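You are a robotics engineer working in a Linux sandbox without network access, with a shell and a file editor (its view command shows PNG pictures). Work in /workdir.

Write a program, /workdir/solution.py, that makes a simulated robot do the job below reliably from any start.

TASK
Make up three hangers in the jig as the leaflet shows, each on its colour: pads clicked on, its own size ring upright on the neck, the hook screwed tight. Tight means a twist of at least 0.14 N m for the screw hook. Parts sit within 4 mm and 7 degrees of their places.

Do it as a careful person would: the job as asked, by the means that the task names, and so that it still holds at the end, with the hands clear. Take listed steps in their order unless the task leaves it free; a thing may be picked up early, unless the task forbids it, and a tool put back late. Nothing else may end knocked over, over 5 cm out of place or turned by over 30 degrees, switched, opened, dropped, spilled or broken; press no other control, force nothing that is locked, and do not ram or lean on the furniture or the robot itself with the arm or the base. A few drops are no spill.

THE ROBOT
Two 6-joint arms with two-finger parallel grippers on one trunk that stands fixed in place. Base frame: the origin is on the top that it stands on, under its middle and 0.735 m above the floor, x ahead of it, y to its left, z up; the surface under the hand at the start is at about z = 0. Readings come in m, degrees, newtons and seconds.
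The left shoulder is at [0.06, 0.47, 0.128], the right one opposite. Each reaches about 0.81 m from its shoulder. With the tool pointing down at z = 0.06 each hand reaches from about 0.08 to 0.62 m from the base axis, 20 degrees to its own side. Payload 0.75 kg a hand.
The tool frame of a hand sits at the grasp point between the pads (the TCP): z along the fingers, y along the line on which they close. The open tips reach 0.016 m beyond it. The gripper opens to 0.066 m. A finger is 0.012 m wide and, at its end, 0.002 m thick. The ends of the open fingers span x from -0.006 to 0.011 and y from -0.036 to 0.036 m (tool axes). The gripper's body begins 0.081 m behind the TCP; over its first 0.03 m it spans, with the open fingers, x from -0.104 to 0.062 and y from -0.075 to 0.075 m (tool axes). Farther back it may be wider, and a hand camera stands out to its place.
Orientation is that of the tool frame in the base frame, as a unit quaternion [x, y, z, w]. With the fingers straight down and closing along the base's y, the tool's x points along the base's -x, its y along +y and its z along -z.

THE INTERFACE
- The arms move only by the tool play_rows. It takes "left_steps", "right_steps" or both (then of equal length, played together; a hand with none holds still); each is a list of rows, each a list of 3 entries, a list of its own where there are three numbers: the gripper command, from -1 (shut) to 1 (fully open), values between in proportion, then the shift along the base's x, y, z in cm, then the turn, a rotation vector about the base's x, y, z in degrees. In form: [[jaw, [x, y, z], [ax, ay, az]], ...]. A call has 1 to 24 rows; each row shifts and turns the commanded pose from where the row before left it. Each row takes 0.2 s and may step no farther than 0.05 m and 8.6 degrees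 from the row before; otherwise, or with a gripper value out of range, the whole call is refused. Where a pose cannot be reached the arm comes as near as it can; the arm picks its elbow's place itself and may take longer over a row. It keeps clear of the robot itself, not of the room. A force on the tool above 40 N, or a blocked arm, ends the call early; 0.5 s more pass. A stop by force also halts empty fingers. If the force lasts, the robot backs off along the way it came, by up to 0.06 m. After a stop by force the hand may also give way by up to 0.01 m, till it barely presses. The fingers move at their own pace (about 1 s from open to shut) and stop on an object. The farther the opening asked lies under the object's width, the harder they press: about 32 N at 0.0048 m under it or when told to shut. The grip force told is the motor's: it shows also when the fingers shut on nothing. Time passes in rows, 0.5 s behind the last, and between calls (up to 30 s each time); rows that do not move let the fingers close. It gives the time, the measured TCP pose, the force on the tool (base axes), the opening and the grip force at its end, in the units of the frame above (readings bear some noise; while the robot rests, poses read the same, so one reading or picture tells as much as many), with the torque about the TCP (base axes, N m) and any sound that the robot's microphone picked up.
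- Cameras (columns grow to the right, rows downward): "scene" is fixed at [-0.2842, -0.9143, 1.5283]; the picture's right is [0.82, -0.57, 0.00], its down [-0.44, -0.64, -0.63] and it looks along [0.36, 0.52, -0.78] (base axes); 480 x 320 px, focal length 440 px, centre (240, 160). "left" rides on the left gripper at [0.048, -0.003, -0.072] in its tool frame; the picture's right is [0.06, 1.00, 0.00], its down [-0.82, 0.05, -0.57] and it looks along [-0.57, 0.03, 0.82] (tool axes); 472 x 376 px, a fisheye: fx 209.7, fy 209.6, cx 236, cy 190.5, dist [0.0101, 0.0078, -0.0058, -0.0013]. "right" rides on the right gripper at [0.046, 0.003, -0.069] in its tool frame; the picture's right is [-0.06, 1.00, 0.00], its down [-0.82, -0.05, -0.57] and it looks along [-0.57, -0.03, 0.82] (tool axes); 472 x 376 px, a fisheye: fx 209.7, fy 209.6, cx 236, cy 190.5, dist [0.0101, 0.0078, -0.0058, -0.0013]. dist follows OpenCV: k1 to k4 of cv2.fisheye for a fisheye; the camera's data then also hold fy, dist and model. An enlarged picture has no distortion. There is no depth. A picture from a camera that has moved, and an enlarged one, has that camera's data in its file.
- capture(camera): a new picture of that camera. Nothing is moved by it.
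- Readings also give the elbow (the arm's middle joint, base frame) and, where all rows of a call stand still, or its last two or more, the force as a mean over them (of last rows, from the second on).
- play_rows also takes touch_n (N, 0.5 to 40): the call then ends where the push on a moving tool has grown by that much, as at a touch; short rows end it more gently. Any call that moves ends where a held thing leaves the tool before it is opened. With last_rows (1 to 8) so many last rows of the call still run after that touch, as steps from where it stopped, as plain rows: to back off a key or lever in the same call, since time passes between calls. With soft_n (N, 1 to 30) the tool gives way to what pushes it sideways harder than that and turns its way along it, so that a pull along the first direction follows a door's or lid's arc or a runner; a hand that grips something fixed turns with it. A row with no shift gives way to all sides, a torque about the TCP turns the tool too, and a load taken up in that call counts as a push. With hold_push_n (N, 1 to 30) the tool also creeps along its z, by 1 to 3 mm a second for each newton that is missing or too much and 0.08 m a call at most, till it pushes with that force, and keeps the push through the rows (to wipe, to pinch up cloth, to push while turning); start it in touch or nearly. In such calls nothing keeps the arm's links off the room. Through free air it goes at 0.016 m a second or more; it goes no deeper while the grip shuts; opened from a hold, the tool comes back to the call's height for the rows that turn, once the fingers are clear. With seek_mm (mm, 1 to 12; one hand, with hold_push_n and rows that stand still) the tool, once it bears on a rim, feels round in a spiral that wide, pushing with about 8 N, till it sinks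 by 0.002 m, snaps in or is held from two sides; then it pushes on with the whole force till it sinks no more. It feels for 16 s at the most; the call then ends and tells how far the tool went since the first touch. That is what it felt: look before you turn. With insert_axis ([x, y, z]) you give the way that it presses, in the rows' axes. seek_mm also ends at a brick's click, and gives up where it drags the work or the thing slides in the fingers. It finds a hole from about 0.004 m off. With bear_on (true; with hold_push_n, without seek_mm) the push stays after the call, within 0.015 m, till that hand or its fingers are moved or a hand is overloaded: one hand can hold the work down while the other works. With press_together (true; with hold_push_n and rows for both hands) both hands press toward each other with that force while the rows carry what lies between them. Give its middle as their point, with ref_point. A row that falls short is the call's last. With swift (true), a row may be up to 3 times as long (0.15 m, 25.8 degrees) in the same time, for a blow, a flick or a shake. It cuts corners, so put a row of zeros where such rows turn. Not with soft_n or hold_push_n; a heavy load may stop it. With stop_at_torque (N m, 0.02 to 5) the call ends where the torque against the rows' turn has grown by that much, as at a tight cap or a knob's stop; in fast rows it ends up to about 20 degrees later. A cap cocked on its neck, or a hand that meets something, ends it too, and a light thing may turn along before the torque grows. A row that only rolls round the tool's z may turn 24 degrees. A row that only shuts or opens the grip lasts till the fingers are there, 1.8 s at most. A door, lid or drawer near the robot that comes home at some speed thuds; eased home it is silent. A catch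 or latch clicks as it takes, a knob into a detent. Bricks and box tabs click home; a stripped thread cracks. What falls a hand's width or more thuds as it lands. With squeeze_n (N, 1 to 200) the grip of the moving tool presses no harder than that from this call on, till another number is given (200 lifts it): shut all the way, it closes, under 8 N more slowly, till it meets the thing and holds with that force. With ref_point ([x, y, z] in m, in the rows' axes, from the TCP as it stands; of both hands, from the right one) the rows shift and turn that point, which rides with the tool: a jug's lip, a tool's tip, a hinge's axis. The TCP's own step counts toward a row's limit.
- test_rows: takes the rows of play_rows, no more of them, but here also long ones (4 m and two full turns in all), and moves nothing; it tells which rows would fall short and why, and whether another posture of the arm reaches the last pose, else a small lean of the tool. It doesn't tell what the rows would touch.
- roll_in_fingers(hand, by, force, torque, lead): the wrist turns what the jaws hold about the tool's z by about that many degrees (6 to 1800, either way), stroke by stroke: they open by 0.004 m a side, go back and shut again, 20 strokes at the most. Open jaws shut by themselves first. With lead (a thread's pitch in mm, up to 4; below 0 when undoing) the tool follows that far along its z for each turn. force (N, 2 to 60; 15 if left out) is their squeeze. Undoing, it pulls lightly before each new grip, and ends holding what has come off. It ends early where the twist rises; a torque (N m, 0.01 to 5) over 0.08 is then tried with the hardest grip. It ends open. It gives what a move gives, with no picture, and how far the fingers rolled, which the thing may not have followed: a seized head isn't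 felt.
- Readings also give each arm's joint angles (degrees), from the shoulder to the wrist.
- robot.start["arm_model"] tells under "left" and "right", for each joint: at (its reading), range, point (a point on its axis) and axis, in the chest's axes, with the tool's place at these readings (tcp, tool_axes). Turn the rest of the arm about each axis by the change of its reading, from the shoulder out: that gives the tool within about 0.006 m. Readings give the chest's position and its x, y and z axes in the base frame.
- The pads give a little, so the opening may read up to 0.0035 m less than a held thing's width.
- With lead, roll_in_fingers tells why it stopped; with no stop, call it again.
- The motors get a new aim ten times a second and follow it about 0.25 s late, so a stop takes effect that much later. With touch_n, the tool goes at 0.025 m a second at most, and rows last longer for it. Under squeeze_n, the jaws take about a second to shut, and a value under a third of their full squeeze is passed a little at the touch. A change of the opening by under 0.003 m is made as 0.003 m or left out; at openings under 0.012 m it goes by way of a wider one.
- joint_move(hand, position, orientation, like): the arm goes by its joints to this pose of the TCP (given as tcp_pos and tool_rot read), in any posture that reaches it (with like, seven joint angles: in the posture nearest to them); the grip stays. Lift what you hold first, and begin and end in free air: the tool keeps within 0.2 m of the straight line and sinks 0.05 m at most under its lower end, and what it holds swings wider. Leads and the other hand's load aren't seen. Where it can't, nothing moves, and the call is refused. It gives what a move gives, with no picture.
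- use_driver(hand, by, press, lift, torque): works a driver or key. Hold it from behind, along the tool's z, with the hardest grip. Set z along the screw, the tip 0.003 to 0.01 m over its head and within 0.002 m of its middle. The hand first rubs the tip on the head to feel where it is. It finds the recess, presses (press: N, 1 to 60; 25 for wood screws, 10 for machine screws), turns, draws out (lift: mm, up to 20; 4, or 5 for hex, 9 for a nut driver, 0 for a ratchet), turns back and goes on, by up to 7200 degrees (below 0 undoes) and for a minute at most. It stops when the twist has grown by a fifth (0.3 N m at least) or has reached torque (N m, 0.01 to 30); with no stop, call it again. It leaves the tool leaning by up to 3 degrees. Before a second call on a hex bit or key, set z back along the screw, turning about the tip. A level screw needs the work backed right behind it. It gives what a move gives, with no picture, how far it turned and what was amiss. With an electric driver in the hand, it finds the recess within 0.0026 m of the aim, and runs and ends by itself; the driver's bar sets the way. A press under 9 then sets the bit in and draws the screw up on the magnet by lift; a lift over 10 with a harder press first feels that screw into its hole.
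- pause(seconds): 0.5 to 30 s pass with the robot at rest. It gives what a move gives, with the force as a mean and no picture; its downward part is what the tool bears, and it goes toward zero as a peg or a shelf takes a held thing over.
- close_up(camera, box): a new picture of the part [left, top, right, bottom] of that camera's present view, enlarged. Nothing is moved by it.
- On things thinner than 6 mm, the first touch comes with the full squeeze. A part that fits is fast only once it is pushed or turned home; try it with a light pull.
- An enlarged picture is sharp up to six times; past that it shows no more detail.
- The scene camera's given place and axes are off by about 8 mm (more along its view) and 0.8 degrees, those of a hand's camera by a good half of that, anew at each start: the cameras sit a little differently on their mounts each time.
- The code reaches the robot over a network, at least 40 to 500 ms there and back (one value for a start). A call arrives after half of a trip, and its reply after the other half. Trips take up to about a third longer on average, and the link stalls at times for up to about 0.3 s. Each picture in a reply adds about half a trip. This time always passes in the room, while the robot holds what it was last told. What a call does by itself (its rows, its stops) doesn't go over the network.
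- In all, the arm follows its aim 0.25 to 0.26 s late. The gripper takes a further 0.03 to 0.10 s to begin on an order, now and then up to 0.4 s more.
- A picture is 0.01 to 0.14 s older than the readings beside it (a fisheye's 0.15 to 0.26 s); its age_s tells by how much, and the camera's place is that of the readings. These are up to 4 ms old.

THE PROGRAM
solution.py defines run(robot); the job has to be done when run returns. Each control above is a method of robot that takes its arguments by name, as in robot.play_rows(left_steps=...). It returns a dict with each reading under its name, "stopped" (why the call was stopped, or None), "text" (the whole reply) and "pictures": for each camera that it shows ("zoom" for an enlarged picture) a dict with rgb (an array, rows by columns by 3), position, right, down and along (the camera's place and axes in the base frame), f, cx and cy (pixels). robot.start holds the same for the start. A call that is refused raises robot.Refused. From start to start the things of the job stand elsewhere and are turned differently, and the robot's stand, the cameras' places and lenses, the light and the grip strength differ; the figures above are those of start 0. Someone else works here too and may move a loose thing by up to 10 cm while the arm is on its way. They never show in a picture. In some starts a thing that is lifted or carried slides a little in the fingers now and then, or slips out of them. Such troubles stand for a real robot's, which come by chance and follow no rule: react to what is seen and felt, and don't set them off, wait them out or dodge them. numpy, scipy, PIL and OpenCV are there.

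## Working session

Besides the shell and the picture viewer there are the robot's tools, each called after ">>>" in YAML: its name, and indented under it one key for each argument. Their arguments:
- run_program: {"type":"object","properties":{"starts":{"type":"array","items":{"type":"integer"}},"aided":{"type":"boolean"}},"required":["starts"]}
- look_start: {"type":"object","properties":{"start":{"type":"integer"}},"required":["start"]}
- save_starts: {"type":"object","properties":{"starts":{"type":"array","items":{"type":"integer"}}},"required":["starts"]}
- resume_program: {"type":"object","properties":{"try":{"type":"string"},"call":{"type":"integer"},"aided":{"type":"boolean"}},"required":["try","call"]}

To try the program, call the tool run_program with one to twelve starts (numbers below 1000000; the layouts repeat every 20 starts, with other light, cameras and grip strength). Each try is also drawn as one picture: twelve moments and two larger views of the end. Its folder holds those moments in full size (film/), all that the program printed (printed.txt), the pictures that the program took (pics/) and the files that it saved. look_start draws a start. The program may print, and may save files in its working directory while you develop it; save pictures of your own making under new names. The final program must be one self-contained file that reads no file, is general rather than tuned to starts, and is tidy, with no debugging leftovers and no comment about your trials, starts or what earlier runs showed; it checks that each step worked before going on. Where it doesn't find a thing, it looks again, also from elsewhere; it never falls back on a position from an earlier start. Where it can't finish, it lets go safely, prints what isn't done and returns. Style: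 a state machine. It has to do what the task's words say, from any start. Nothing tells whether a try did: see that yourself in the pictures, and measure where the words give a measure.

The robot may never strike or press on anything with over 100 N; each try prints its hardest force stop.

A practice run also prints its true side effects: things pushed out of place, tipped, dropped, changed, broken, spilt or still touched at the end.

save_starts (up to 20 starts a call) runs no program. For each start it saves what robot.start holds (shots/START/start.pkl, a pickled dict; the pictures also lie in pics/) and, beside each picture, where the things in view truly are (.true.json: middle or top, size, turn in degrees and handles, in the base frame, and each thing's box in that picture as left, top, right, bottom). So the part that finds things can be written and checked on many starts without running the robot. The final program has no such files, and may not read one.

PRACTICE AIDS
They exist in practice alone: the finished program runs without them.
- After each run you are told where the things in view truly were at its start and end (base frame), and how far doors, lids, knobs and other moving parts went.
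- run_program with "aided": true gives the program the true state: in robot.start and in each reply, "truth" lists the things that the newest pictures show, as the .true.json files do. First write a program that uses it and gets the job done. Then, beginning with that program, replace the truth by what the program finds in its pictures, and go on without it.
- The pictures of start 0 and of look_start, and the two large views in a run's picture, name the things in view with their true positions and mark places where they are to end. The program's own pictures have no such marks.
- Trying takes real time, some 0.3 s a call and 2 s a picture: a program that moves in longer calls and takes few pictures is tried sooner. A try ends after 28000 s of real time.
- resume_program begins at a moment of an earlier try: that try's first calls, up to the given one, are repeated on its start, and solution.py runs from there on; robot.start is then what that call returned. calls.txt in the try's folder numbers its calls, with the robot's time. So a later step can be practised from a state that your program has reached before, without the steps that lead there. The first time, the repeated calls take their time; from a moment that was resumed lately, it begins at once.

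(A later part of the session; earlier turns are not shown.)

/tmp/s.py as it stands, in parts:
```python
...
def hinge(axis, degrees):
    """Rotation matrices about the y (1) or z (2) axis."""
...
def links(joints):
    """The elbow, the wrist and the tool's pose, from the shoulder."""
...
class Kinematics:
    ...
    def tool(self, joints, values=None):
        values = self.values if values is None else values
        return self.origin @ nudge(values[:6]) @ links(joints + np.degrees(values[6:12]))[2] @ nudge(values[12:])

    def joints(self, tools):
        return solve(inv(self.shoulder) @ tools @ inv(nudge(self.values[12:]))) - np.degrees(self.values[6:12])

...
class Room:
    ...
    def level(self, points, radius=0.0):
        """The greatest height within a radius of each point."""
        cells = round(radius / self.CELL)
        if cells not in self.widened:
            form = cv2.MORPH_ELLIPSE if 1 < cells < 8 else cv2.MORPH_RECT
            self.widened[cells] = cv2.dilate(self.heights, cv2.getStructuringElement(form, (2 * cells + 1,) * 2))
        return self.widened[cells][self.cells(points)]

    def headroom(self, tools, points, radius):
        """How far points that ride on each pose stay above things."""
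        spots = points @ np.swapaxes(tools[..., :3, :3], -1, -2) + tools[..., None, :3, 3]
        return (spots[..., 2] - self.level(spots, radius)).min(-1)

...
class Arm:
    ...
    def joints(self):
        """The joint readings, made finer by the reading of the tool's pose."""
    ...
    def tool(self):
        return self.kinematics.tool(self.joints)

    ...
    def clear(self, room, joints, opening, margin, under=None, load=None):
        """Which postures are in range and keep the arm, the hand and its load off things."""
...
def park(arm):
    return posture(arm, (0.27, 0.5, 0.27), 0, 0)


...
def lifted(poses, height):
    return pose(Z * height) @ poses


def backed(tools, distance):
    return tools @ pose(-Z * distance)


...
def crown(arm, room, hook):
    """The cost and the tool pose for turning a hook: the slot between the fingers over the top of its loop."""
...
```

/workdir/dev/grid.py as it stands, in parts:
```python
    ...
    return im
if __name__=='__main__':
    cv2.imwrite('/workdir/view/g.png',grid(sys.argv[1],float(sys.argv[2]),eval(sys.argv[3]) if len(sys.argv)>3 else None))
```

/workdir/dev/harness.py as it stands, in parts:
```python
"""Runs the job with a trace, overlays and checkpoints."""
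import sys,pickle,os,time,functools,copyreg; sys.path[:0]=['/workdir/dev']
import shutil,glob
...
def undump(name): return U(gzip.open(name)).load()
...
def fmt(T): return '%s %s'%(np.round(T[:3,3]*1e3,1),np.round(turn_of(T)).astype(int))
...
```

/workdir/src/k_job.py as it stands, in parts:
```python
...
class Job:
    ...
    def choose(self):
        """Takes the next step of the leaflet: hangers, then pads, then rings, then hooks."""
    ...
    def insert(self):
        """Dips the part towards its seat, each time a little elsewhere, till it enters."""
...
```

```bash
cd /workdir; cat src/i_find.py
```

```text
from h_kinds import *  # DEV


# ---------------------------------------------------------------------------------------------
# Hints of parts in a picture
# ---------------------------------------------------------------------------------------------

CELL = 1.25 * MM
WHY = [[(6, 9), (7.6, 4.2), (9.3, 9)], [(7.6, 4.2), (7.6, 0.4)]]
LETTERING = {
    YELLOW: [[(0.9, 6.5), (0.9, 7.8), (2.4, 8.7), (4, 7.8), (4, 6), (1, 2.5), (0.9, 0.8), (4.3, 0.8)], *WHY],
    RED: [[(3.5, 0.4), (3.5, 9), (2.9, 9), (0.6, 2.5), (4.5, 2.5)], *WHY],
    BLUE: [[(4, 7.2), (4, 8), (2.5, 8.7), (0.9, 7.8), (0.9, 1.6), (2.5, 0.7), (4.1, 1.6), (4.1, 4.3), (2.8, 5),
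            (0.9, 4.3)], *WHY]}


class Overhead:
    """What a view shows of the table round a spot, redrawn as seen from straight above."""

    SIZE = 360

    def __init__(self, view, spot, height):
        steps = (np.arange(self.SIZE) - self.SIZE / 2) * CELL
        self.points = np.stack(np.broadcast_arrays(spot[0] + steps, spot[1] + steps[:, None], height), -1)
        pixels = view.pixels(self.points)
        self.rgb = view.colours(pixels)
        self.clear = view.shows(pixels) & (np.linalg.norm((self.points - spot)[..., :2], axis=-1) < 0.2)

    def leave_out(self, hidden):
        """Blanks what a test of points finds hidden."""
        coarse = self.points[1::3, 1::3]
        blank = hidden(coarse.reshape(-1, 3)).reshape(coarse.shape[:2])
        self.clear &= ~blank.repeat(3, 0).repeat(3, 1)

    def matches(self, field, patterns, least, allowed=True):
        """Where a field of complex values agrees with one of the patterns: the spot and the pattern."""
        spectrum = np.fft.fft2((field * self.clear).astype(np.complex64))
        scores = []
        for points, values in patterns:
            kernel = np.zeros(field.shape, np.complex64)
            np.add.at(kernel, tuple(np.rint(points / CELL).astype(int).T[::-1]), values / len(values))
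            scores.append(np.fft.ifft2(spectrum * np.fft.fft2(kernel).conj()).real)
        best = np.max(scores, 0)
        peaks = np.argwhere((best == cv2.dilate(best, np.ones((21, 21)))) & (best > least) & self.clear & allowed)
        peaks = sorted(map(tuple, peaks), key=lambda peak: -best[peak])[:8]
        return [(self.points[peak], int(np.argmax([score[peak] for score in scores]))) for peak in peaks]

    def pads(self):
        """Pale patches of a pad's outline: their spots, each with the ways the pad may be turned."""
        yaws = range(0, 180, 15)
        patterns = [trace(pad_plan()[[*range(40), 0]], spin(Z * yaw)) for yaw in yaws]
        slopes = gradient(tint(self.rgb, PALE))
        red, _, blue = np.moveaxis(cv2.blur(self.rgb, (13, 13)), -1, 0)
        cream = (red > 0.95 * blue) & (red < 1.6 * blue) & (blue > 1.12 * np.median(blue[self.clear]))
        return [(spot, [turn(Z * yaws[n]) @ rest[:3, :3] for rest in PAD_KIND.rests])
                for spot, n in self.matches(blurred(-slopes / (np.abs(slopes) + 0.02), 1), patterns, 0.33, cream)]

    def hooks(self):
        """Thin lines of a hook's form: their spots, each with the way the hook is turned."""
        turns = [turn(Z * yaw) @ rest[:3, :3] for rest in HOOK_KIND.rests for yaw in range(0, 360, 8)]
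        patterns = []
        for rotation in turns:
            place = pose(rotation=rotation) @ pose(-HOOK_KIND.middle)
            lines = trace(np.vstack([-Z * STUB, wire_path()]), place), trace([(-10, 0, 1.5), (10, 0, 1.5)], place)
            points, rights = map(np.concatenate, zip(*lines))
            patterns.append((points, rights ** 2))
        shade = (100 * np.log((self.rgb[..., 2] + 22) / 22)).astype(np.uint8)
        slopes = gradient((shade - cv2.medianBlur(shade, 11).astype(np.float32)) / 100) ** 2
        field = blurred(slopes, 1.2) / (blurred(np.abs(slopes), 1.2).real + 0.003)
        return [(spot, [turns[n]]) for spot, n in self.matches(field, patterns, 0.44)]


def blurred(field, sigma):
    real, imaginary = (cv2.GaussianBlur(np.float32(part), (0, 0), sigma) for part in (field.real, field.imag))
    return real + 1j * imaginary


def gradient(image):
    image = cv2.GaussianBlur(image, (0, 0), 0.6)
    return (cv2.Sobel(image, cv2.CV_32F, 1, 0) + 1j * cv2.Sobel(image, cv2.CV_32F, 0, 1)) / 4


def trace(corners, place):
    """Points along a line on a shape as seen from above, and the direction to the right of each."""
    flat = put(place, np.asarray(corners) * MM)[:, :2]
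    points, rights = [], []
    for a, b in zip(flat, flat[1:]):
        count = math.ceil(norm(b - a) / CELL)
        points += list(np.linspace(a, b, count, endpoint=False))
        rights += [-1j * complex(*unit(b - a))] * count
    return np.array(points), np.array(rights)


def hanger_places(view, blob, ground):
    """The poses of a hanger whose ends are those of a patch of its colour."""
    flat = view.on_level(blob, np.median(ground.level(view.on_level(blob, 0.04))) + 14 * MM)
    along = flat @ np.linalg.svd(flat - flat.mean(0), full_matrices=False)[2][0]
    if not 0.2 < np.ptp(along) < 0.33:
        return []
    first, last = flat[along < along.min() + 8 * MM].mean(0), flat[along > along.max() - 8 * MM].mean(0)
    way = unit(last - first)
    middles = [(first + last) / 2] + [first + 0.136 * way, last - 0.136 * way] * int(np.ptp(along) < 0.265)
    upright, flat = (rest[:3, :3] for rest in HANGER_KIND.rests)
    return [pose(middle, turn(Z * heading(way)) @ rotation) @ pose(-Z * 14 * MM)
            for middle in middles for rotation in (upright, flat, turn(Z * 180) @ flat)]


def hook_score(fit, scale):
    """How well the worst stretches of a hook show: by their rims, and as grey bands that stand out.

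    The rim of polished wire mirrors what lies behind it, so that its edges alone tell too little.
    """
    outline = fit.outlines[0]
    height = outline.local[:, 2] / MM
    radius = np.where(height < 0, 3, WIRE)[:, None]
    steps = (np.linspace(-1, 1, 23) * (radius + 2.3) - radius) * MM * scale
    line = outline.pixels[:, None] + steps[..., None] * outline.across[:, None]
    rgb = np.mean([outline.view.colours(line + t * MM * scale * outline.along[:, None]) for t in (-0.3, 0, 0.3)], 0)
    shade = np.log(rgb.sum(2) + 30)
    sides, inner = np.stack([shade[:, :4], shade[:, -4:]], 1), shade[:, 7:-7]
    contrast = np.maximum(inner.max(1) - sides.mean(2).max(1), sides.mean(2).min(1) - inner.min(1))
    gleam = rgb[np.arange(len(rgb)), 7 + inner.argmax(1)]
    band = (contrast > 0.06 + np.ptp(sides, axis=2).min(1)) & (np.ptp(gleam, axis=1) < 0.15 * (gleam.sum(1) + 30))

    def shares(found, stretches):
        chosen = [(height > low) & (height < high) for low, high in stretches]
        return sorted(found[rows].mean() for rows in chosen if rows.sum() > 6) or [0.0]

    return (0.65 * shares(fit.misses < max(0.9 * MM * scale, 1.5), ((-13, 32), (32, 80)))[0]
            + 0.35 * np.mean(shares(band, ((-11, -1), (6, 21), (23, 35), (35, 80)))[:2]))


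def lettering_sense(view, ring):
    """1 where a view shows the ring's lettering upright, -1 where upside down, 0 where it cannot tell."""
    step = 0.25
    label = np.zeros((44, 48), np.float32)
    for stroke in LETTERING[ring.colour]:
        cv2.polylines(label, [np.int32((np.multiply(stroke, (1, -1)) + (0.9, 10.1)) / step)], False, 1, 6)
    label = cv2.GaussianBlur(label, (0, 0), 1.2)
    around = np.arange(0, 7.5, step / RING_RADIUS)
    outward = np.column_stack([np.cos(around), np.sin(around), 0 * around])
    heights = np.arange(RING_TOP - 0.8, 0.7, -step)
    wall = put(ring.place, (outward * RING_RADIUS + heights[:, None, None] * Z) * MM)
    pixels = view.pixels(wall)
    seen = (unit(view.frame[:3, 3] - wall) * (outward @ ring.place[:3, :3].T)).sum(-1) > 0.2
    seen &= view.shows(pixels) & ~view.screened(wall.reshape(-1, 3)).reshape(seen.shape)
    whole = cv2.matchTemplate(np.float32(seen), np.ones_like(label), cv2.TM_CCORR) > 0.92 * label.size
    ink = np.float32(-tint(view.colours(pixels), ring.colour))
    up, down = ((cv2.matchTemplate(ink, np.ascontiguousarray(form), cv2.TM_CCOEFF_NORMED) * whole).max()
                for form in (label, label[::-1, ::-1]))
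    return int(np.sign(up - down)) if max(up, down) > 0.6 and abs(up - down) > 0.12 else 0


# ---------------------------------------------------------------------------------------------
# What stands where
# ---------------------------------------------------------------------------------------------

class Scene:
    def __init__(self, arms):
        left, right = (arm.kinematics.shoulder[:3, 3] for arm in arms)
        base = pose((left + right) / 2 * (X + Y), turn(Z * (heading(left - right) - 90)))
        self.ground = Room([(BENCH, np.eye(4)), (SURROUNDINGS, np.eye(4)),
                            (STAND, base @ pose(-X * SHOULDERS["left"]))])
        self.parts = []

    def items(self, *without):
        return [(part.shape, part.place) for part in self.parts if part not in without]

    def room(self, *without):
        return Room(self.items(*without), self.ground)

    def lacks(self, kind, colour):
        known = sum(part.kind is kind and part.colour == colour for part in self.parts)
        return known < kind.count / len(kind.shapes)

    def missing(self):
        return [(kind, colour) for kind in KINDS for colour in kind.shapes if self.lacks(kind, colour)]

    def hidden(self, view, points):
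        """Which points lie behind or within things that are known."""
        hidden = view.screened(points)
        for shape, place in [(SURROUNDINGS, np.eye(4)), *self.items()]:
            back = inv(place)
            hidden |= shape.blocks(put(back, points), put(back, view.frame[:3, 3]), 2 * MM)
        return hidden

    def match(self, view, part, places, shift, tilt, reach, loose=False, axes=None):
        """Fits a part from each of the poses, and moves it to the best fit if that is good.

        shift (m) and tilt (degrees) are the doubt of the poses, in the given axes or the world's;
        reach (m) is the width of the search.
        A loose part is expected to be at rest on what stands below, and in its commonest way.
        """
        kind = part.kind
        scale = view.focal[0] / norm(put(places[0], kind.middle) - view.frame[:3, 3])
        reaches = [max(reach * scale / 2 ** n, 3) for n in range(5) if n < 3 or reach * scale / 2 ** n > 2]
        spread = np.concatenate([np.broadcast_to(shift, 3), np.broadcast_to(tilt, 3)])
        near = [(other.shape, other.place) for other in self.parts
                if other is not part and norm(other.centre - places[0][:3, 3]) < 0.2]

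        def fitted(place, reaches, pitch=5, spread=spread):
            pivot = pose(put(place, kind.middle), axes)
            fit = Fit([view], [(part.shape, inv(pivot) @ place)], pivot, spread, reaches, near, pitch=pitch)
            fit.place = tidy(fit.motion @ place)
            fit.score = fit.share if fit.count < 25 or kind is not HOOK_KIND else hook_score(fit, scale)
            fit.rank = fit.score - 0.1 * (loose and kind is PAD_KIND and fit.place[2, 2] < 0.8)
            return fit

        if len(places) > 3:
            rough = sorted((fitted(place, reaches[:3], 12) for place in places), key=lambda fit: -fit.rank)
            places, reaches = [fit.place for fit in rough[:3]], reaches[1:]
        fit = max((fitted(place, reaches) for place in places), key=lambda fit: fit.rank)
        if loose and kind is not HANGER_KIND:
            place = self.resting(view, kind, fit.place[:3, :3], put(fit.place, kind.middle), self.ground)
            rested = fitted(place, reaches[-3:], spread=np.array([2 * MM, 2 * MM, 0.15 * MM, 0.4, 0.4, 6]))
            fit = rested if rested.score > fit.score - 0.08 else fit
        fit.good = fit.score > kind.least_share and fit.count > 24
        if fit.good:
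            part.place = fit.place
        return fit

    def resting(self, view, kind, rotation, spot, room):
        """The pose at rest of a part whose middle a view shows in line with a spot."""
        pixel = view.pixels(spot)
        place = kind.laid(rotation, spot * (X + Y) + Z * room.level(spot))
        for _ in range(2):
            centre = view.on_level(pixel, put(place, kind.middle)[2])
            place = kind.settled(pose(centre, rotation) @ pose(-kind.middle), room)
        return place

    def examine(self, arm, kind, colour, places, view=None):
        """Looks closely at what may be a part. If it is one, and a new one, takes it in and returns it."""
        part = Part(kind, colour, places[0])
        if not self.lacks(kind, colour) or self.hidden(view or arm.view, put(places[0], kind.points)).mean() > 0.35:
            return None
        view = view or arm.look(np.vstack([put(place, kind.hull) for place in places]))
        fit = self.match(view, part, places, 5 * MM, 8, 14 * MM if kind is HANGER_KIND else 6 * MM, True)
        if not fit.good or self.hidden(view, put(part.place, kind.points)).mean() > 0.5:
            return None
        self.parts.append(part)
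        self.read_top(view, part)
        return part

    def read_top(self, view, part):
        if not part.top_known:
            sense = lettering_sense(view, part)
            part.top_known = sense != 0
            if sense < 0:
                part.place = part.place @ about(part.kind.middle, turn(X * 180))

    def paint_of(self, view, colour, bridge):
        """The patches of a colour that nothing known accounts for, joined over gaps of so many pixels."""
        mask = painted(cv2.GaussianBlur(view.rgb.astype(np.float32), (0, 0), 0.8), colour)
        pixels = np.argwhere(mask)[:, ::-1]
        on_plate = np.abs(view.on_level(pixels, PLATE_TOP * MM) / MM - X * PATCHES[colour] * PITCH)
        known = self.hidden(view, view.on_level(pixels, 0)) | (on_plate[:, :2] < (23, 48)).all(1)
        mask[tuple(pixels[known | ~view.shows(pixels)].T[::-1])] = False
        joined = blobs(cv2.dilate(np.uint8(mask), np.ones((bridge, bridge))), 1)
        patches = [blob[mask[blob[:, 1], blob[:, 0]]] for blob in joined]
        return sorted((patch for patch in patches if len(patch) > 40), key=len, reverse=True)

    def search(self, arm, spot, heights):
        """Looks, from where the arm is, for the missing parts round a spot, at about these heights."""
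        whole = arm.overview(self.items())
        for colour in PATCHES:
            for bridge in (5, 31):
                for blob in self.paint_of(whole, colour, bridge)[:2] * self.lacks(HANGER_KIND, colour):
                    places = hanger_places(whole, blob, self.ground)
                    if places:
                        self.examine(arm, HANGER_KIND, colour, places, whole)
        room = self.room()
        turns = [np.eye(3)] + [turn(Z * yaw) @ turn(X * 90) for yaw in range(0, 180, 30)]
        for colour in PATCHES:
            for blob in self.paint_of(whole, colour, 3) * self.lacks(RING_KIND, colour):
                flat = whole.on_level(blob, 15 * MM)
                middle = (flat.min(0) + flat.max(0)) / 2
                if 18 * MM < np.ptp(flat, axis=0).max() < 45 * MM and norm(middle - spot) < 0.24:
                    places = [self.resting(whole, RING_KIND, rotation, middle, room) for rotation in turns]
                    tilted = [about(put(places[0], RING_KIND.middle), turn(turn(Z * yaw) @ X * 33)) @ places[0]
                              for yaw in range(0, 360, 60)]
                    self.examine(arm, RING_KIND, colour, places + tilted)
        if self.lacks(PAD_KIND, ANY) or self.lacks(HOOK_KIND, ANY):
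            for view, height in itertools.product((arm.look(spot[None], 260), whole), heights):
                overhead = Overhead(view, spot, height)
                for kind, hints in ((PAD_KIND, overhead.pads), (HOOK_KIND, overhead.hooks)):
                    if self.lacks(kind, ANY):
                        overhead.leave_out(lambda points: self.hidden(view, points))
                        for middle, turns in hints():
                            self.examine(arm, kind, ANY, [self.resting(view, kind, r, middle, room) for r in turns])
            self.search_sockets(arm, whole, spot)

    def search_sockets(self, arm, view, spot):
        """A hook that stands in a socket hides the socket's wooden top."""
        for x, y in SOCKETS:
            top = np.array([x, y, SOCKET_TOP]) * MM
            rim = top + circle(6.5, 0, 12) * MM
            pixels = view.pixels(rim)
            if norm(top - spot) < 0.2 and view.shows(pixels).all() and not self.hidden(view, rim).any():
                red, _, blue = view.colours(pixels[None])[0].T
                if np.median(red / (blue + 1)) < 1.7:
                    self.examine(arm, HOOK_KIND, ANY, [pose(top, turn(Z * yaw)) for yaw in range(0, 360, 20)])
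```

```bash
cd /workdir; ls runs | tail -12; for s in 21 30 25; do echo == $s; grep -n -B6 TROUBLE runs/033_start$s/trace.txt | cut -c1-170 | head -50; done
```

```text
031_start9
032_start0
032_start13
032_start9
033_start21
033_start22
033_start23
033_start24
033_start25
033_start28
033_start30
033_start35
== 21
248-417 t537 read_ring
249-    v89 ring ok 0.92/240 at [-151.2 -103.7   18.3] tilt 0 moved 0.4/1
250-      letters 1
251-422 t542 choose
252-  > ring of the blue hanger left cost 3.0 final from [-151. -104.   18.] lean 15 cpu 0
253-422 t542 approach
254:  TROUBLE there is no clear way
255-approach: there is no clear way
256-423 t546 recover
257-424 t547 choose
258-  > ring of the blue hanger left cost 3.0 final from [-151. -104.   18.] lean 15 cpu 0
259-424 t547 approach
260:  TROUBLE there is no clear way
261-approach: there is no clear way
262-425 t548 recover
263-426 t549 choose
264-  > ring of the blue hanger left cost 3.0 final from [-151. -104.   18.] lean 15 cpu 0
265-426 t549 approach
266:  TROUBLE there is no clear way
267-approach: there is no clear way
268-427 t550 recover
269-428 t551 choose
270-  > ring of the blue hanger left cost 3.0 final from [-151. -104.   18.] lean 15 cpu 0
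271-428 t551 approach
272:  TROUBLE there is no clear way
273-approach: there is no clear way
274-429 t552 recover
275-430 t553 choose
276-  > ring of the blue hanger left cost 3.0 final from [-151. -104.   18.] lean 15 cpu 0
277-430 t553 approach
278:  TROUBLE there is no clear way
== 30
378-    v140 follow False [-79.8   0.4  31. ] lean 0.1
379-    peck [ 1.4 -1.   5.5] [-0.6, -1.8, 6.3] 0.0184
380-853 t1262 check
381-    v141 follow True [-80.   -0.1  31. ] lean 0.0
382-    v142 hook ok 0.53/286 at [-79.4  -0.2 148.9] tilt 1 moved 1.1/2
383-855 t1262 screw
384:  TROUBLE there is no clear way
--
386-855 t1262 recover
387-857 t1266 choose
388-857 t1266 check
389-    v143 follow True [-79.8   0.3  31. ] lean 0.0
390-    v144 hook ok 0.62/313 at [-79.8  -0.3 149.1] tilt 0 moved 1.2/1
391-859 t1266 screw
392:  TROUBLE there is no clear way
--
394-860 t1268 recover
395-862 t1271 choose
396-862 t1271 check
397-    v145 follow True [-79.1  -0.2  31.1] lean 1.9
398-    v146 hook ok 0.67/322 at [-80.   -0.  148.8] tilt 0 moved 2.4/2
399-864 t1271 screw
400:  TROUBLE there is no clear way
--
402-865 t1273 recover
403-867 t1276 choose
404-867 t1276 check
405-    v147 follow True [-79.9   0.1  31. ] lean 0.1
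406-    v148 hook ok 0.67/320 at [-80.1  -0.1 149. ] tilt 0 moved 2.4/2
407-869 t1276 screw
408:  TROUBLE there is no clear way
--
410-870 t1278 recover
411-872 t1281 choose
412-872 t1281 check
413-    v149 follow True [-79.9   0.2  31. ] lean 0.0
414-    v150 hook ok 0.69/315 at [-80.1   0.3 148.7] tilt 0 moved 0.4/0
415-874 t1281 screw
416:  TROUBLE there is no clear way
== 25
288-464 t681 insert
289-    bearings False 0.0
290-    bearings False 0.0
291-    v120 hook NO 0.31/103 at [ 78.4   1.8 178.1] tilt 2 moved 2.4/4
292-    v121 hook ok 0.49/117 at [ 73.8  -2.2 182.5] tilt 4 moved 9.7/17
293-    v122 follow False [79.9  0.6 31. ] lean 0.0
294:  TROUBLE the way is out of reach
--
318-502 t742 approach
319-    v131 hook ok 0.61/300 at [-222.    -1.3    7.4] tilt 96 moved 0.5/1
320-506 t753 grasp
321-    v132 hook ok 0.55/208 at [-223.8   -1.3   39.7] tilt 96 moved 0.5/2
322-    v133 hook ok 0.62/208 at [-224.    -1.4   39.7] tilt 96 moved 5.6/30
323-512 t761 carry
324:  TROUBLE there is no clear way
--
413-    v161 follow True [ 0.2  1.4 31. ] lean 0.0
414-    peck [ 0.6  0.8 12.2] [-1.1, -3.3, 8.1] 0.0182
415-    peck [ 1.9 -2.7 12. ] [-1.3, -2.2, 8.1] 0.0182
416-    peck [ 0.2 -1.6 12.3] [-2.1, -1.5, 8.4] 0.0182
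417-    peck [ 2.1 -1.9 12.1] [-0.8, -0.3, 9.0] 0.0182
418-    peck [ 0.9 -0.6 11.9] [-0.5, -0.2, 7.1] 0.0182
419:  TROUBLE the hook does not enter
--
462-    ! 861 stopped in row 10 (left hand): the torque grew by the amount asked; the commanded pose is now the measured one
463-    twist -112>49 True 0.0046
464-867 t1430 check
465-    v172 follow True [ 0.6  1.1 31. ] lean 0.1
466-    v173 hook ok 0.51/296 at [  0.2   1.2 143.8] tilt 0 moved 0.9/0
467-869 t1430 choose
468:  TROUBLE there is no way to fetch the hook of the yellow hanger
469-choose: there is no way to fetch the hook of the yellow hanger
470-869 t1430 recover
471-870 t1434 choose
472:  TROUBLE there is no way to fetch the hook of the yellow hanger
```

```bash
cd /workdir; cat > dev/t50.py <<'E'
import sys; sys.path.insert(0,'/workdir/dev')
from harness import *
def why(arm,room,joints,opening,margin,load=None):
    elbow, wrist, _ = links(joints + np.degrees(arm.kinematics.values[6:12]))
    tools = arm.kinematics.tool(joints)
    crook = hinge(2, joints[..., 0]) @ hinge(1, joints[..., 1]) @ (UPPER_ARM * Z)
    limb = np.stack([crook] + [elbow + share * (wrist - elbow) for share in (0, 0.4, 0.6, 0.8, 1)], -2)
    limb = np.concatenate([put(arm.kinematics.shoulder, limb),(tools[..., :3, 3] - 0.16 * tools[..., :3, 2])[..., None, :]], -2)
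    finger = FINGER_POINTS + Y * opening / 2
    return 'limb %s fingers %.0f body %.0f'%(np.round((limb[..., 2] - room.level(limb, 0.04))*1e3),room.headroom(tools, np.vstack([finger, finger * [1, -1, 1]]), margin)*1e3,room.headroom(tools, BODY_POINTS, margin + 7 * MM)*1e3)
if __name__=='__main__':
  for run,f in (('033_start21','0422_choose'),('033_start30','0855_screw')):
    job=undump(f'/workdir/runs/{run}/ck/{f}.gz')
    room=job.room()
    if 'choose' in f:
        job.choose(); move=job.move; arm=move.arm; part=move.part
        print('arm at work',job.arm.side,'plan',arm.side)
        if arm is not job.arm: arm=job.arm; goal=park(arm); op=arm.opening
        else:
            goal=arm.kinematics.joints(backed(part.place @ move.grip, APPROACH + 5 * MM)); op=max(move.width+.014,arm.width)
    else:
        hook=job.seat.part; r=job.scene.room(hook)
        arm = min(job.arms, key=lambda arm: crown(arm, r, hook)[0] + 8 * (arm is not job.arm)); print(job.arm.side,arm.side)
        goal=arm.kinematics.joints(lifted(crown(arm,r,hook)[1],.03)); op=max(.025,arm.width)
    print(arm.joints,goal,op,fmt(arm.tool),fmt(arm.kinematics.tool(goal)))
    for q in (arm.joints,goal): print(why(arm,room,q,op,.003))
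    for up,down in((0,0),(12,12),(38,38)):
        corners=[arm.joints,arm.joints-JOINT[1]*up,goal-JOINT[1]*down,goal]
        path=np.vstack([np.linspace(a, b, 2 + int(np.abs(b - a).max() / 1.5)) for a, b in zip(corners, corners[1:])])
        ok=arm.clear(room,path,op,.003); print(up,''.join('.' if o else 'X' for o in ok))
        if not ok.all(): print(why(arm,room,path[np.argmin(ok)],op,.003))
E
python3 dev/t50.py
```

```text
Traceback (most recent call last):
  File "/workdir/dev/t50.py", line 16, in <module>
    job.choose(); move=job.move; arm=move.arm; part=move.part
    ~~~~~~~~~~^^
  File "/workdir/dev/harness.py", line 85, in g
    if name not in('calibrate','grasp','carry','approach'): dump(s,f'ck/{rb.n:04d}_{name}.gz')
                                                                         ^^^^
AttributeError: 'NoneType' object has no attribute 'n'
```

```bash
cd /workdir; sed -n 270,335p runs/033_start25/trace.txt | cut -c1-170; cat src/g_setup.py | head -40
```

```text
    v112 ring ok 0.97/224 at [-126.2 -429.3   13.4] tilt 35 moved 2.5/1
437 t637 grasp
    v113 ring ok 0.94/172 at [-123.7 -429.4   49. ] tilt 34 moved 0.3/1
443 t646 carry
444 t651 insert
    v114 ring ok 0.83/172 at [-80.3   1.9 141.5] tilt 0 moved 0.0/0
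    v115 follow True [-79.4   1.   31. ] lean 0.1
    peck [-0.6 -0.3  7.3] [0.2, 0.6, 2.8] 0.0257
451 t659 check
    v116 follow True [-79.6  -0.1  31. ] lean 0.0
    v117 ring ok 0.73/151 at [-79.7   1.2 110.1] tilt 1 moved 1.5/1
453 t659 choose
  > hook of the blue hanger right cost 10.6 final from [ 167. -145.   12.] lean 15 cpu 1
453 t659 approach
    v118 hook ok 0.59/194 at [ 167.1 -143.6   12.7] tilt 89 moved 2.9/4
456 t666 grasp
    v119 hook ok 0.70/97 at [ 165.  -141.6   44.6] tilt 82 moved 5.3/7
462 t674 carry
464 t681 insert
    bearings False 0.0
    bearings False 0.0
    v120 hook NO 0.31/103 at [ 78.4   1.8 178.1] tilt 2 moved 2.4/4
    v121 hook ok 0.49/117 at [ 73.8  -2.2 182.5] tilt 4 moved 9.7/17
    v122 follow False [79.9  0.6 31. ] lean 0.0
  TROUBLE the way is out of reach
insert: the way is out of reach
466 t681 recover
466 t681 unload
469 t687 survey
    v123 follow True [79.9  0.9 31. ] lean 1.8
    v124 hook NO 0.29/275 at [ 78.9  -2.8 149.7] tilt 4 moved 6.0/11
    v125 hook NO 0.05/229 at [166.8 -11.2  17.9] tilt 97 moved 3.6/4
    v126 hook ok 0.63/262 at [147.6  12.9  17.1] tilt 91 moved 4.0/6
480 t697 choose
  > hook of the blue hanger right cost 10.0 rest [-210.1  -20.5   13.2] [  32 -120 -102] from [ 146. -344.   18.] lean 16 cpu 2
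480 t697 approach
    v127 hook ok 0.68/289 at [ 146.9 -342.5   18. ] tilt 97 moved 1.5/2
483 t704 grasp
    v128 hook ok 0.79/269 at [ 147.8 -342.1   52.1] tilt 95 moved 1.2/2
489 t712 carry
491 t720 put_down
    v129 hook ok 0.90/273 at [-224.     0.2   39.6] tilt 102 moved 2.4/3
496 t726 choose
  > hook of the blue hanger left cost 5.2 final from [-222.    0.    9.] lean 44 cpu 0
496 t726 approach
    v130 hook ok 0.63/303 at [-222.6   -1.5    7.5] tilt 96 moved 3.5/3
502 t742 choose
  > hook of the blue hanger left cost 8.5 final from [-223.   -2.    7.] lean 51 cpu 1
502 t742 approach
    v131 hook ok 0.61/300 at [-222.    -1.3    7.4] tilt 96 moved 0.5/1
506 t753 grasp
    v132 hook ok 0.55/208 at [-223.8   -1.3   39.7] tilt 96 moved 0.5/2
    v133 hook ok 0.62/208 at [-224.    -1.4   39.7] tilt 96 moved 5.6/30
512 t761 carry
  TROUBLE there is no clear way
carry: there is no clear way
512 t761 recover
512 t761 unload
513 t763 carry
516 t773 put_down
    v134 hook ok 0.66/207 at [  0.7 240.5  50.9] tilt 99 moved 0.4/1
521 t779 choose
  > hook of the blue hanger left cost 4.3 final from [  0. 240.  20.] lean 44 cpu 0
521 t779 approach
    v135 hook ok 0.80/288 at [  1.2 239.6  18.2] tilt 97 moved 3.1/2
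525 t787 grasp
from f_arm import *  # DEV


# ---------------------------------------------------------------------------------------------
# Finding the jig, and calibrating an arm on it
# ---------------------------------------------------------------------------------------------

def painted(rgb, colour):
    """Where a picture shows the paint of the parts of that colour."""
    r, g, b = np.moveaxis(rgb, -1, 0)
    total = r + g + b + 30
    if colour == YELLOW:
        return (g - b > 0.235 * total) & (r - g < 0.22 * total)
    if colour == RED:
        return (r - g > 0.26 * total) & (g - b < 0.1 * total)
    return b - r > 0.11 * total


def blobs(mask, least):
    """The pixels (column, row) of each patch of a mask."""
    count, labels, stats, _ = cv2.connectedComponentsWithStats(mask.astype(np.uint8))
    return [np.argwhere(labels == n)[:, ::-1] for n in range(1, count) if stats[n, cv2.CC_STAT_AREA] >= least]


def guess_jig(view):
    """Poses of the jig that go with the red and blue patches in a view, the likeliest first."""
    rgb = cv2.GaussianBlur(view.rgb.astype(np.float32), (0, 0), 1)
    patches = {}
    for colour in (RED, BLUE):
        boxes = [cv2.minAreaRect(view.on_level(blob, PLATE_TOP * MM)[:, :2].astype(np.float32) / MM)
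                 for blob in blobs(painted(rgb, colour), 120)]
        patches[colour] = [box for box in boxes if 25 < min(box[1]) < 60 and 50 < max(box[1]) < 120]
    guesses = []
    for red, blue in itertools.product(patches[RED], patches[BLUE]):
        way = np.subtract(blue[0], red[0])
        if abs(norm(way) - PITCH) < 25:
            whole = max(red, blue, key=lambda box: max(box[1]))
            yaw = heading(way) + wrap(whole[2] - heading(way), 90)
            place = pose((*np.multiply(whole[0], MM), 0), turn(Z * yaw)) @ pose(-X * PITCH * MM * (whole is blue))
            guesses.append((abs(norm(way) - PITCH), place))
```

```bash
cd /workdir; sed -i 's/job.choose(); move/Job.choose.__wrapped__(job); move/' dev/t50.py; python3 dev/t50.py; sed -n 40,100p src/g_setup.py
```

```text
arm at work right plan left
[ 49.3  -2.6 125.8  47.5  38.9 -50.8] [ -8.1 -27.2 108.    0.   99.1  -8.1] 0.066 [-135.7 -161.9  106.7] [-87 132  49] [-100.6 -542.3  270.9] [  -4 -178    3]
limb [227. 230. 314. 321. 288. 255. 224.] fingers 67 body 114
limb [345. 222. 241. 251. 375. 385. 346.] fingers 171 body 253
0 ..............................................
12 ..............................................................
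38 ................................................................................................
right left
[  7.8 -27.6 108.6  -0.   99.1   7.7] [ -60.2   17.3   66.1    1.7   94.9 -152.9] 0.0659 [-101.4  406.4  268.3] [  -3 -178    4] [-80.2  -0.6 231.9] [-129  126    0]
limb [343. 221. 240. 249. 408. 457. 417.] fingers 243 body 324
limb [214. 346. 400. 386. 229. 234. 194.] fingers 185 body 115
0 .................................................................................................................
12 ................................................................................................................................
38 ...................................................................................................................................................................
            guesses.append((abs(norm(way) - PITCH), place))
    return [place for _, place in sorted(guesses, key=lambda guess: guess[0])]


def posture(arm, place, yaw=0.0, lean=0.0):
    """Joint angles for a pose in the robot's own frame; y and yaw count towards the arm's side."""
    side = np.sign(SHOULDERS[arm.side][1])
    return solve(pose(np.multiply(place, (1, side, 1)) - SHOULDERS[arm.side], pointing(side * yaw, lean)))


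def park(arm):
    return posture(arm, (0.27, 0.5, 0.27), 0, 0)


def calibrate_camera(arm):
    for place, yaw, lean in (((0.38, 0.40, 0.31), 10, 45), ((0.30, 0.50, 0.30), 40, 40), ((0.33, 0.3, 0.3), 0, 0)):
        arm.anchor()
        arm.follow([posture(arm, place, yaw, lean)], rest=2)
        if arm.find_mount():
            return
    raise Trouble(f"the {arm.side} camera does not show its fingers")


def find_jig(arm):
    tilts = [spin(axis * 4 * way) for axis in (Z, X, Y) for way in (1, -1)]
    for place, yaw in (((0.29, 0.09, 0.25), -10), ((0.24, 0.03, 0.25), -30), ((0.33, 0.25, 0.27), -45),
                       ((0.2, 0.15, 0.3), 0)):
        arm.follow([posture(arm, place, yaw)], rest=2)
        arm.kinematics = Kinematics(pose(SHOULDERS[arm.side]))
        view = arm.look()
        for jig in guess_jig(view):
            arm.kinematics = Kinematics(inv(jig) @ pose(SHOULDERS[arm.side]))
            arm.pose_view(view)
            pivots = [inv(view.tool) @ tilt @ view.tool for tilt in tilts]
            if arm.take_bearings(view, guesses=[np.eye(4), *pivots]):
                return [view]
    raise Trouble("the jig is not in sight")


def calibrate_joints(arm):
    """Looks at the jig from different postures. Returns the views."""
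    views = find_jig(arm)
    nods = [spin(axis * 3 * way) for axis in (Z, X, Y) for way in (1, -1)]
    for place, yaw, lean in (((0.34, 0.10, 0.22), -60, 10), ((0.36, 0.20, 0.21), -90, 30), ((0.3, 0.02, 0.21), 45, -20),
                             ((0.24, 0.12, 0.21), 0, 25), ((0.37, 0.13, 0.21), -150, 5), ((0.38, 0.05, 0.23), -20, 15)):
        arm.follow([posture(arm, place, yaw, lean)], rest=2)
        view = arm.look()
        if arm.take_bearings(view, guesses=[np.eye(4), *nods]):
            views.append(view)
    if len(views) < 4:
        raise Trouble(f"the {arm.side} arm could not be calibrated")
    for view in views:
        arm.pose_view(view)
    return views
```

```bash
cd /workdir; cat > dev/t51.py <<'E'
from t50 import *
for run,f in (('033_start21','0424_choose'),('033_start30','0855_screw'),('033_start25','0512_recover')):
    job=undump(f'/workdir/runs/{run}/ck/{f}.gz')
    room=job.room(); load=None
    if 'choose' in f:
        Job.choose.__wrapped__(job); move=job.move; arm=move.arm; part=move.part
        goal=arm.kinematics.joints(backed(part.place @ move.grip, APPROACH + 5 * MM)); op=max(move.width+.014,arm.width)
    elif 'screw' in f:
        arm=job.arm; goal=park(arm); op=max(arm.opening,arm.width)
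    else:
        arm=job.arm; move=job.move; part=move.part; room=job.scene.room(part); goal=arm.kinematics.joints(lifted(move.goal, 0.03) @ inv(job.held)); load=put(job.held, part.kind.points); op=max(arm.opening,arm.width)
    print(run,arm.side,arm.joints,goal,op,fmt(arm.tool),fmt(arm.kinematics.tool(goal)))
    for q in (arm.joints,goal): print(why(arm,room,q,op,.003))
    for up,down in((0,0),(12,12),(38,38)):
        corners=[arm.joints,arm.joints-JOINT[1]*up,goal-JOINT[1]*down,goal]
        path=np.vstack([np.linspace(a, b, 2 + int(np.abs(b - a).max() / 1.5)) for a, b in zip(corners, corners[1:])])
        ok=arm.clear(room,path,op,.003,load=load); print(up,''.join('.' if o else 'X' for o in ok))
        if not ok.all(): print(why(arm,room,path[np.argmin(ok)],op,.003))
E
cd dev; python3 t51.py
```

```text
033_start21 left [  8.4 -27.8 108.7  -0.1  98.9   8.2] [-80.9  41.3  58.6  15.7  76.4  95.4] 0.0573 [-102.7  459.7  269.9] [  -2 -179    1] [-168.5 -103.4   69. ] [178  -1  24]
limb [343. 222. 241. 250. 410. 470. 430.] fingers 253 body 336
limb [354. 313. 293. 282. 272. 238. 197.] fingers 27 body 118
0 ....................................................XXXX.........
limb [339. 358. 334. 327. 227. 204. 165.] fingers -8 body 86
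12 .....................................................................XXXXXXXXX..
limb [340. 360. 364. 366. 369. 371. 334.] fingers 152 body -640
38 .......................................................................................XXXXXXXXXXXXXXXXXXXXXXXXXX..
limb [228. 224. 481. 509. 537. 565. 537.] fingers 382 body -446
033_start30 right [  84.1   38.2   59.3  -46.9   74.  -103.1] [ -8.1 -27.2 108.    0.   99.1  -8.1] 0.0305 [-115.   -10.7  148.9] [-162  -16  -69] [ -99.3 -589.2  270.8] [  9 179   1]
limb [364. 327. 311. 303. 295. 287. 260.] fingers 105 body 132
limb [345. 222. 241. 251. 375. 385. 346.] fingers 169 body 251
0 ....XXXX.............................................................
limb [370. 335. 320. 313. 305. 298. 260.] fingers -52 body 143
12 .....XXXXXX..........................................................................
limb [ 334.  352.  350.  349. -552.  347.  321.] fingers 170 body 192
38 .....XXXX....XXX.......................................................................................................
limb [ 336.  355.  354.  354. -547.  353.  327.] fingers 177 body 197
033_start25 left [ -85.8    9.1  132.   106.6   23.1 -125.5] [-58.2  28.2  69.8  36.4  64.5 109.2] 0.003 [-222.5   -4.9   52.8] [ 68 114 -31] [ 70.6   0.4 174.4] [167   4  66]
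limb [224. 213. 320. 273. 226. 179. 154.] fingers 36 body 46
limb [343. 362. 334. 267. 211. 201. 171.] fingers 42 body 45
0 ...X..X.........................................XXXXXXXXXXXXXXXXXXXXXXXXX.........................................................................................
limb [224. 213. 320. 273. 226. 180. 154.] fingers 38 body -780
12 ..XX..............................................................................................................................................................................
limb [226. 218. 328. 283. 238. 193. 169.] fingers 57 body -760
38 ..XX................................................................................................................................................................................................................
limb [226. 218. 329. 284. 239. 194. 170.] fingers 59 body -758
```

```bash
cd /workdir; cat src/c_models.py; sed -n 1,217p src/b_vision.py | grep -n "class \|def \|\"\"\"" 
```

```text
from b_vision import *  # DEV

BOARD = np.array([165.1, 420.5])
BOARD_TOP = 11.0
SOCKETS = [(115.4, -351.3), (115.4, -283.3), (115.4, -215.2)]
SOCKET_TOP = 24.7
PLATE_TOP = 31.0
PITCH = 80.0
PATCHES = {YELLOW: -1, RED: 0, BLUE: 1}


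def make_bench():
    """The jig on its board, with the hook sockets and the hanger rack; the jig's middle is the origin."""
    bench = Shape(4)
    bench.box((-109.5, -154.5, BOARD_TOP), (109.5, 154.5, PLATE_TOP), WOOD)
    rail = [(0, PLATE_TOP), (8.4, PLATE_TOP), (8.4, 43), (2.5, 43), (0, 39.1)]
    stop = [(0, PLATE_TOP), (11, PLATE_TOP), (11, 43), (2.5, 43), (0, 39.1)]
    for colour, k in PATCHES.items():
        x = k * PITCH
        bench.mark([(x + dx, y, PLATE_TOP) for dx, y in ((-20, -45), (20, -45), (20, 45), (-20, 45))], colour, 2)
        bench.lathe([(9.3, BOARD_TOP), (9.3, SOCKET_TOP)], WOOD, (*SOCKETS[k + 1], 0), 24)
        for end in (-1, 1):
            bench.loft([[(x + dx, end * (140.9 + dy), z) for dy, z in stop] for dx in (-14.85, 14.85)],
                       ANY, 30, spacing=2)
            for side in (-1, 1):
                bench.loft([[(x + side * (6.45 + dx), end * y, z) for dx, z in rail] for y in (105, 140.9)],
                           ANY, 30, spacing=2)
                y = 277.6 + 62.3 * k
                bench.box((end * 105.5, y + side * 6.6, BOARD_TOP), (end * 135, y + side * 12.5, 22), WOOD)
    a, b = BOARD - 5
    bench.mark([(-a, -b, BOARD_TOP), (-a, b, BOARD_TOP), (a, b, BOARD_TOP), (a, -b, BOARD_TOP)], WOOD)
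    bench.lump([(x * BOARD[0], y * BOARD[1], z) for x in (-1, 1) for y in (-1, 1) for z in (0, BOARD_TOP - 0.3)])
    return bench


def make_surroundings():
    """The leaflet on its stand, the tub and the two walls, all a little larger than they are."""
    things = Shape(9)
    things.lump([(x, y, z) for y in (-290, 270) for x, z in ((188, 0), (335, 290), (420, 290), (420, 0))])
    for low, high in (((-170, -760, 0), (240, -545, 85)), ((-500, 640, 0), (500, 760, 900)),
                      ((400, -760, 0), (500, 760, 900))):
        things.lump(list(itertools.product(*zip(low, high))))
    return things


def make_stand():
    """The robot's own fixed parts, in its base frame."""
    stand = Shape(9)
    for x, y, radius, top in ((0, 0, 62, 900), (60, 470, 115, 50), (60, -470, 115, 50), (60, 470, 85, 200),
                              (60, -470, 85, 200)):
        stand.lump([circle(radius, z, 12) + (x, y, 0) for z in (0, top)])
    return stand


def make_finger(side):
    finger = Shape(0.7)
    tip = [(-1.5, -0.07, 16), (8.53, -0.07, 16), (8.53, 1.52, 16), (-1.5, 1.52, 16)]
    root = [(-18.1, 4.59, -30), (17.39, 4.59, -30), (17.39, 22.59, -30), (-18.1, 17.6, -30)]
    finger.loft(np.array([tip, root]) * [1, side, 1], DARK, crease=179)
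    finger.lump(np.array(root + [(x, y, -58) for x in (-29, 23) for y in (7, 28)]) * [1, side, 1])
    finger.lump([(x, side * y, z) for x, z in ((-29, -50), (20, -42), (29, -45), (33, -56), (22, -81),
                                              (-24, -81)) for y in (6, 30)])
    return finger


BENCH, SURROUNDINGS, STAND = make_bench(), make_surroundings(), make_stand()
FINGERS = {side: make_finger(side) for side in (-1, 1)}


def fingers_at(opening):
    return [(FINGERS[side], pose((0, side * opening / 2, 0))) for side in (-1, 1)]
8:class View:
9:    """A picture. Its frame has x to the right, y down and z along the line of sight."""
11:    def __init__(self, picture):
21:    def bend(self, theta):
24:    def project(self, local):
25:        """Pixels of points that are given in the camera's frame."""
33:    def pixels(self, points):
36:    def rays(self, pixels):
37:        """Directions in the base frame."""
48:    def on_level(self, pixels, height):
53:    def shows(self, pixels, border=3):
61:    def screened(self, points):
62:        """Which points (base frame) lie behind what rides with the camera."""
69:    def colours(self, pixels):
75:def tint(rgb, colour):
76:    """A measure that is higher on a thing of that colour than round it."""
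90:class Outline:
91:    """The edges of a placed shape that a view should show."""
93:    def __init__(self, view, shape, place, others=(), pitch=5.0, only=None):
124:    def find(self, reach):
125:        """Notes the three best edges across each sample: their offsets and strengths."""
163:class Fit:
164:    """Moves a pivot, and the shapes that ride on it, till their edges lie on those in the views.
169:    """
171:    def __init__(self, views, parts, pivot, spread, reaches, others=(), only=None, pitch=5.0):
194:    def shifts(self, pivot):
198:    def settle(self, start, sigma, reach):
```

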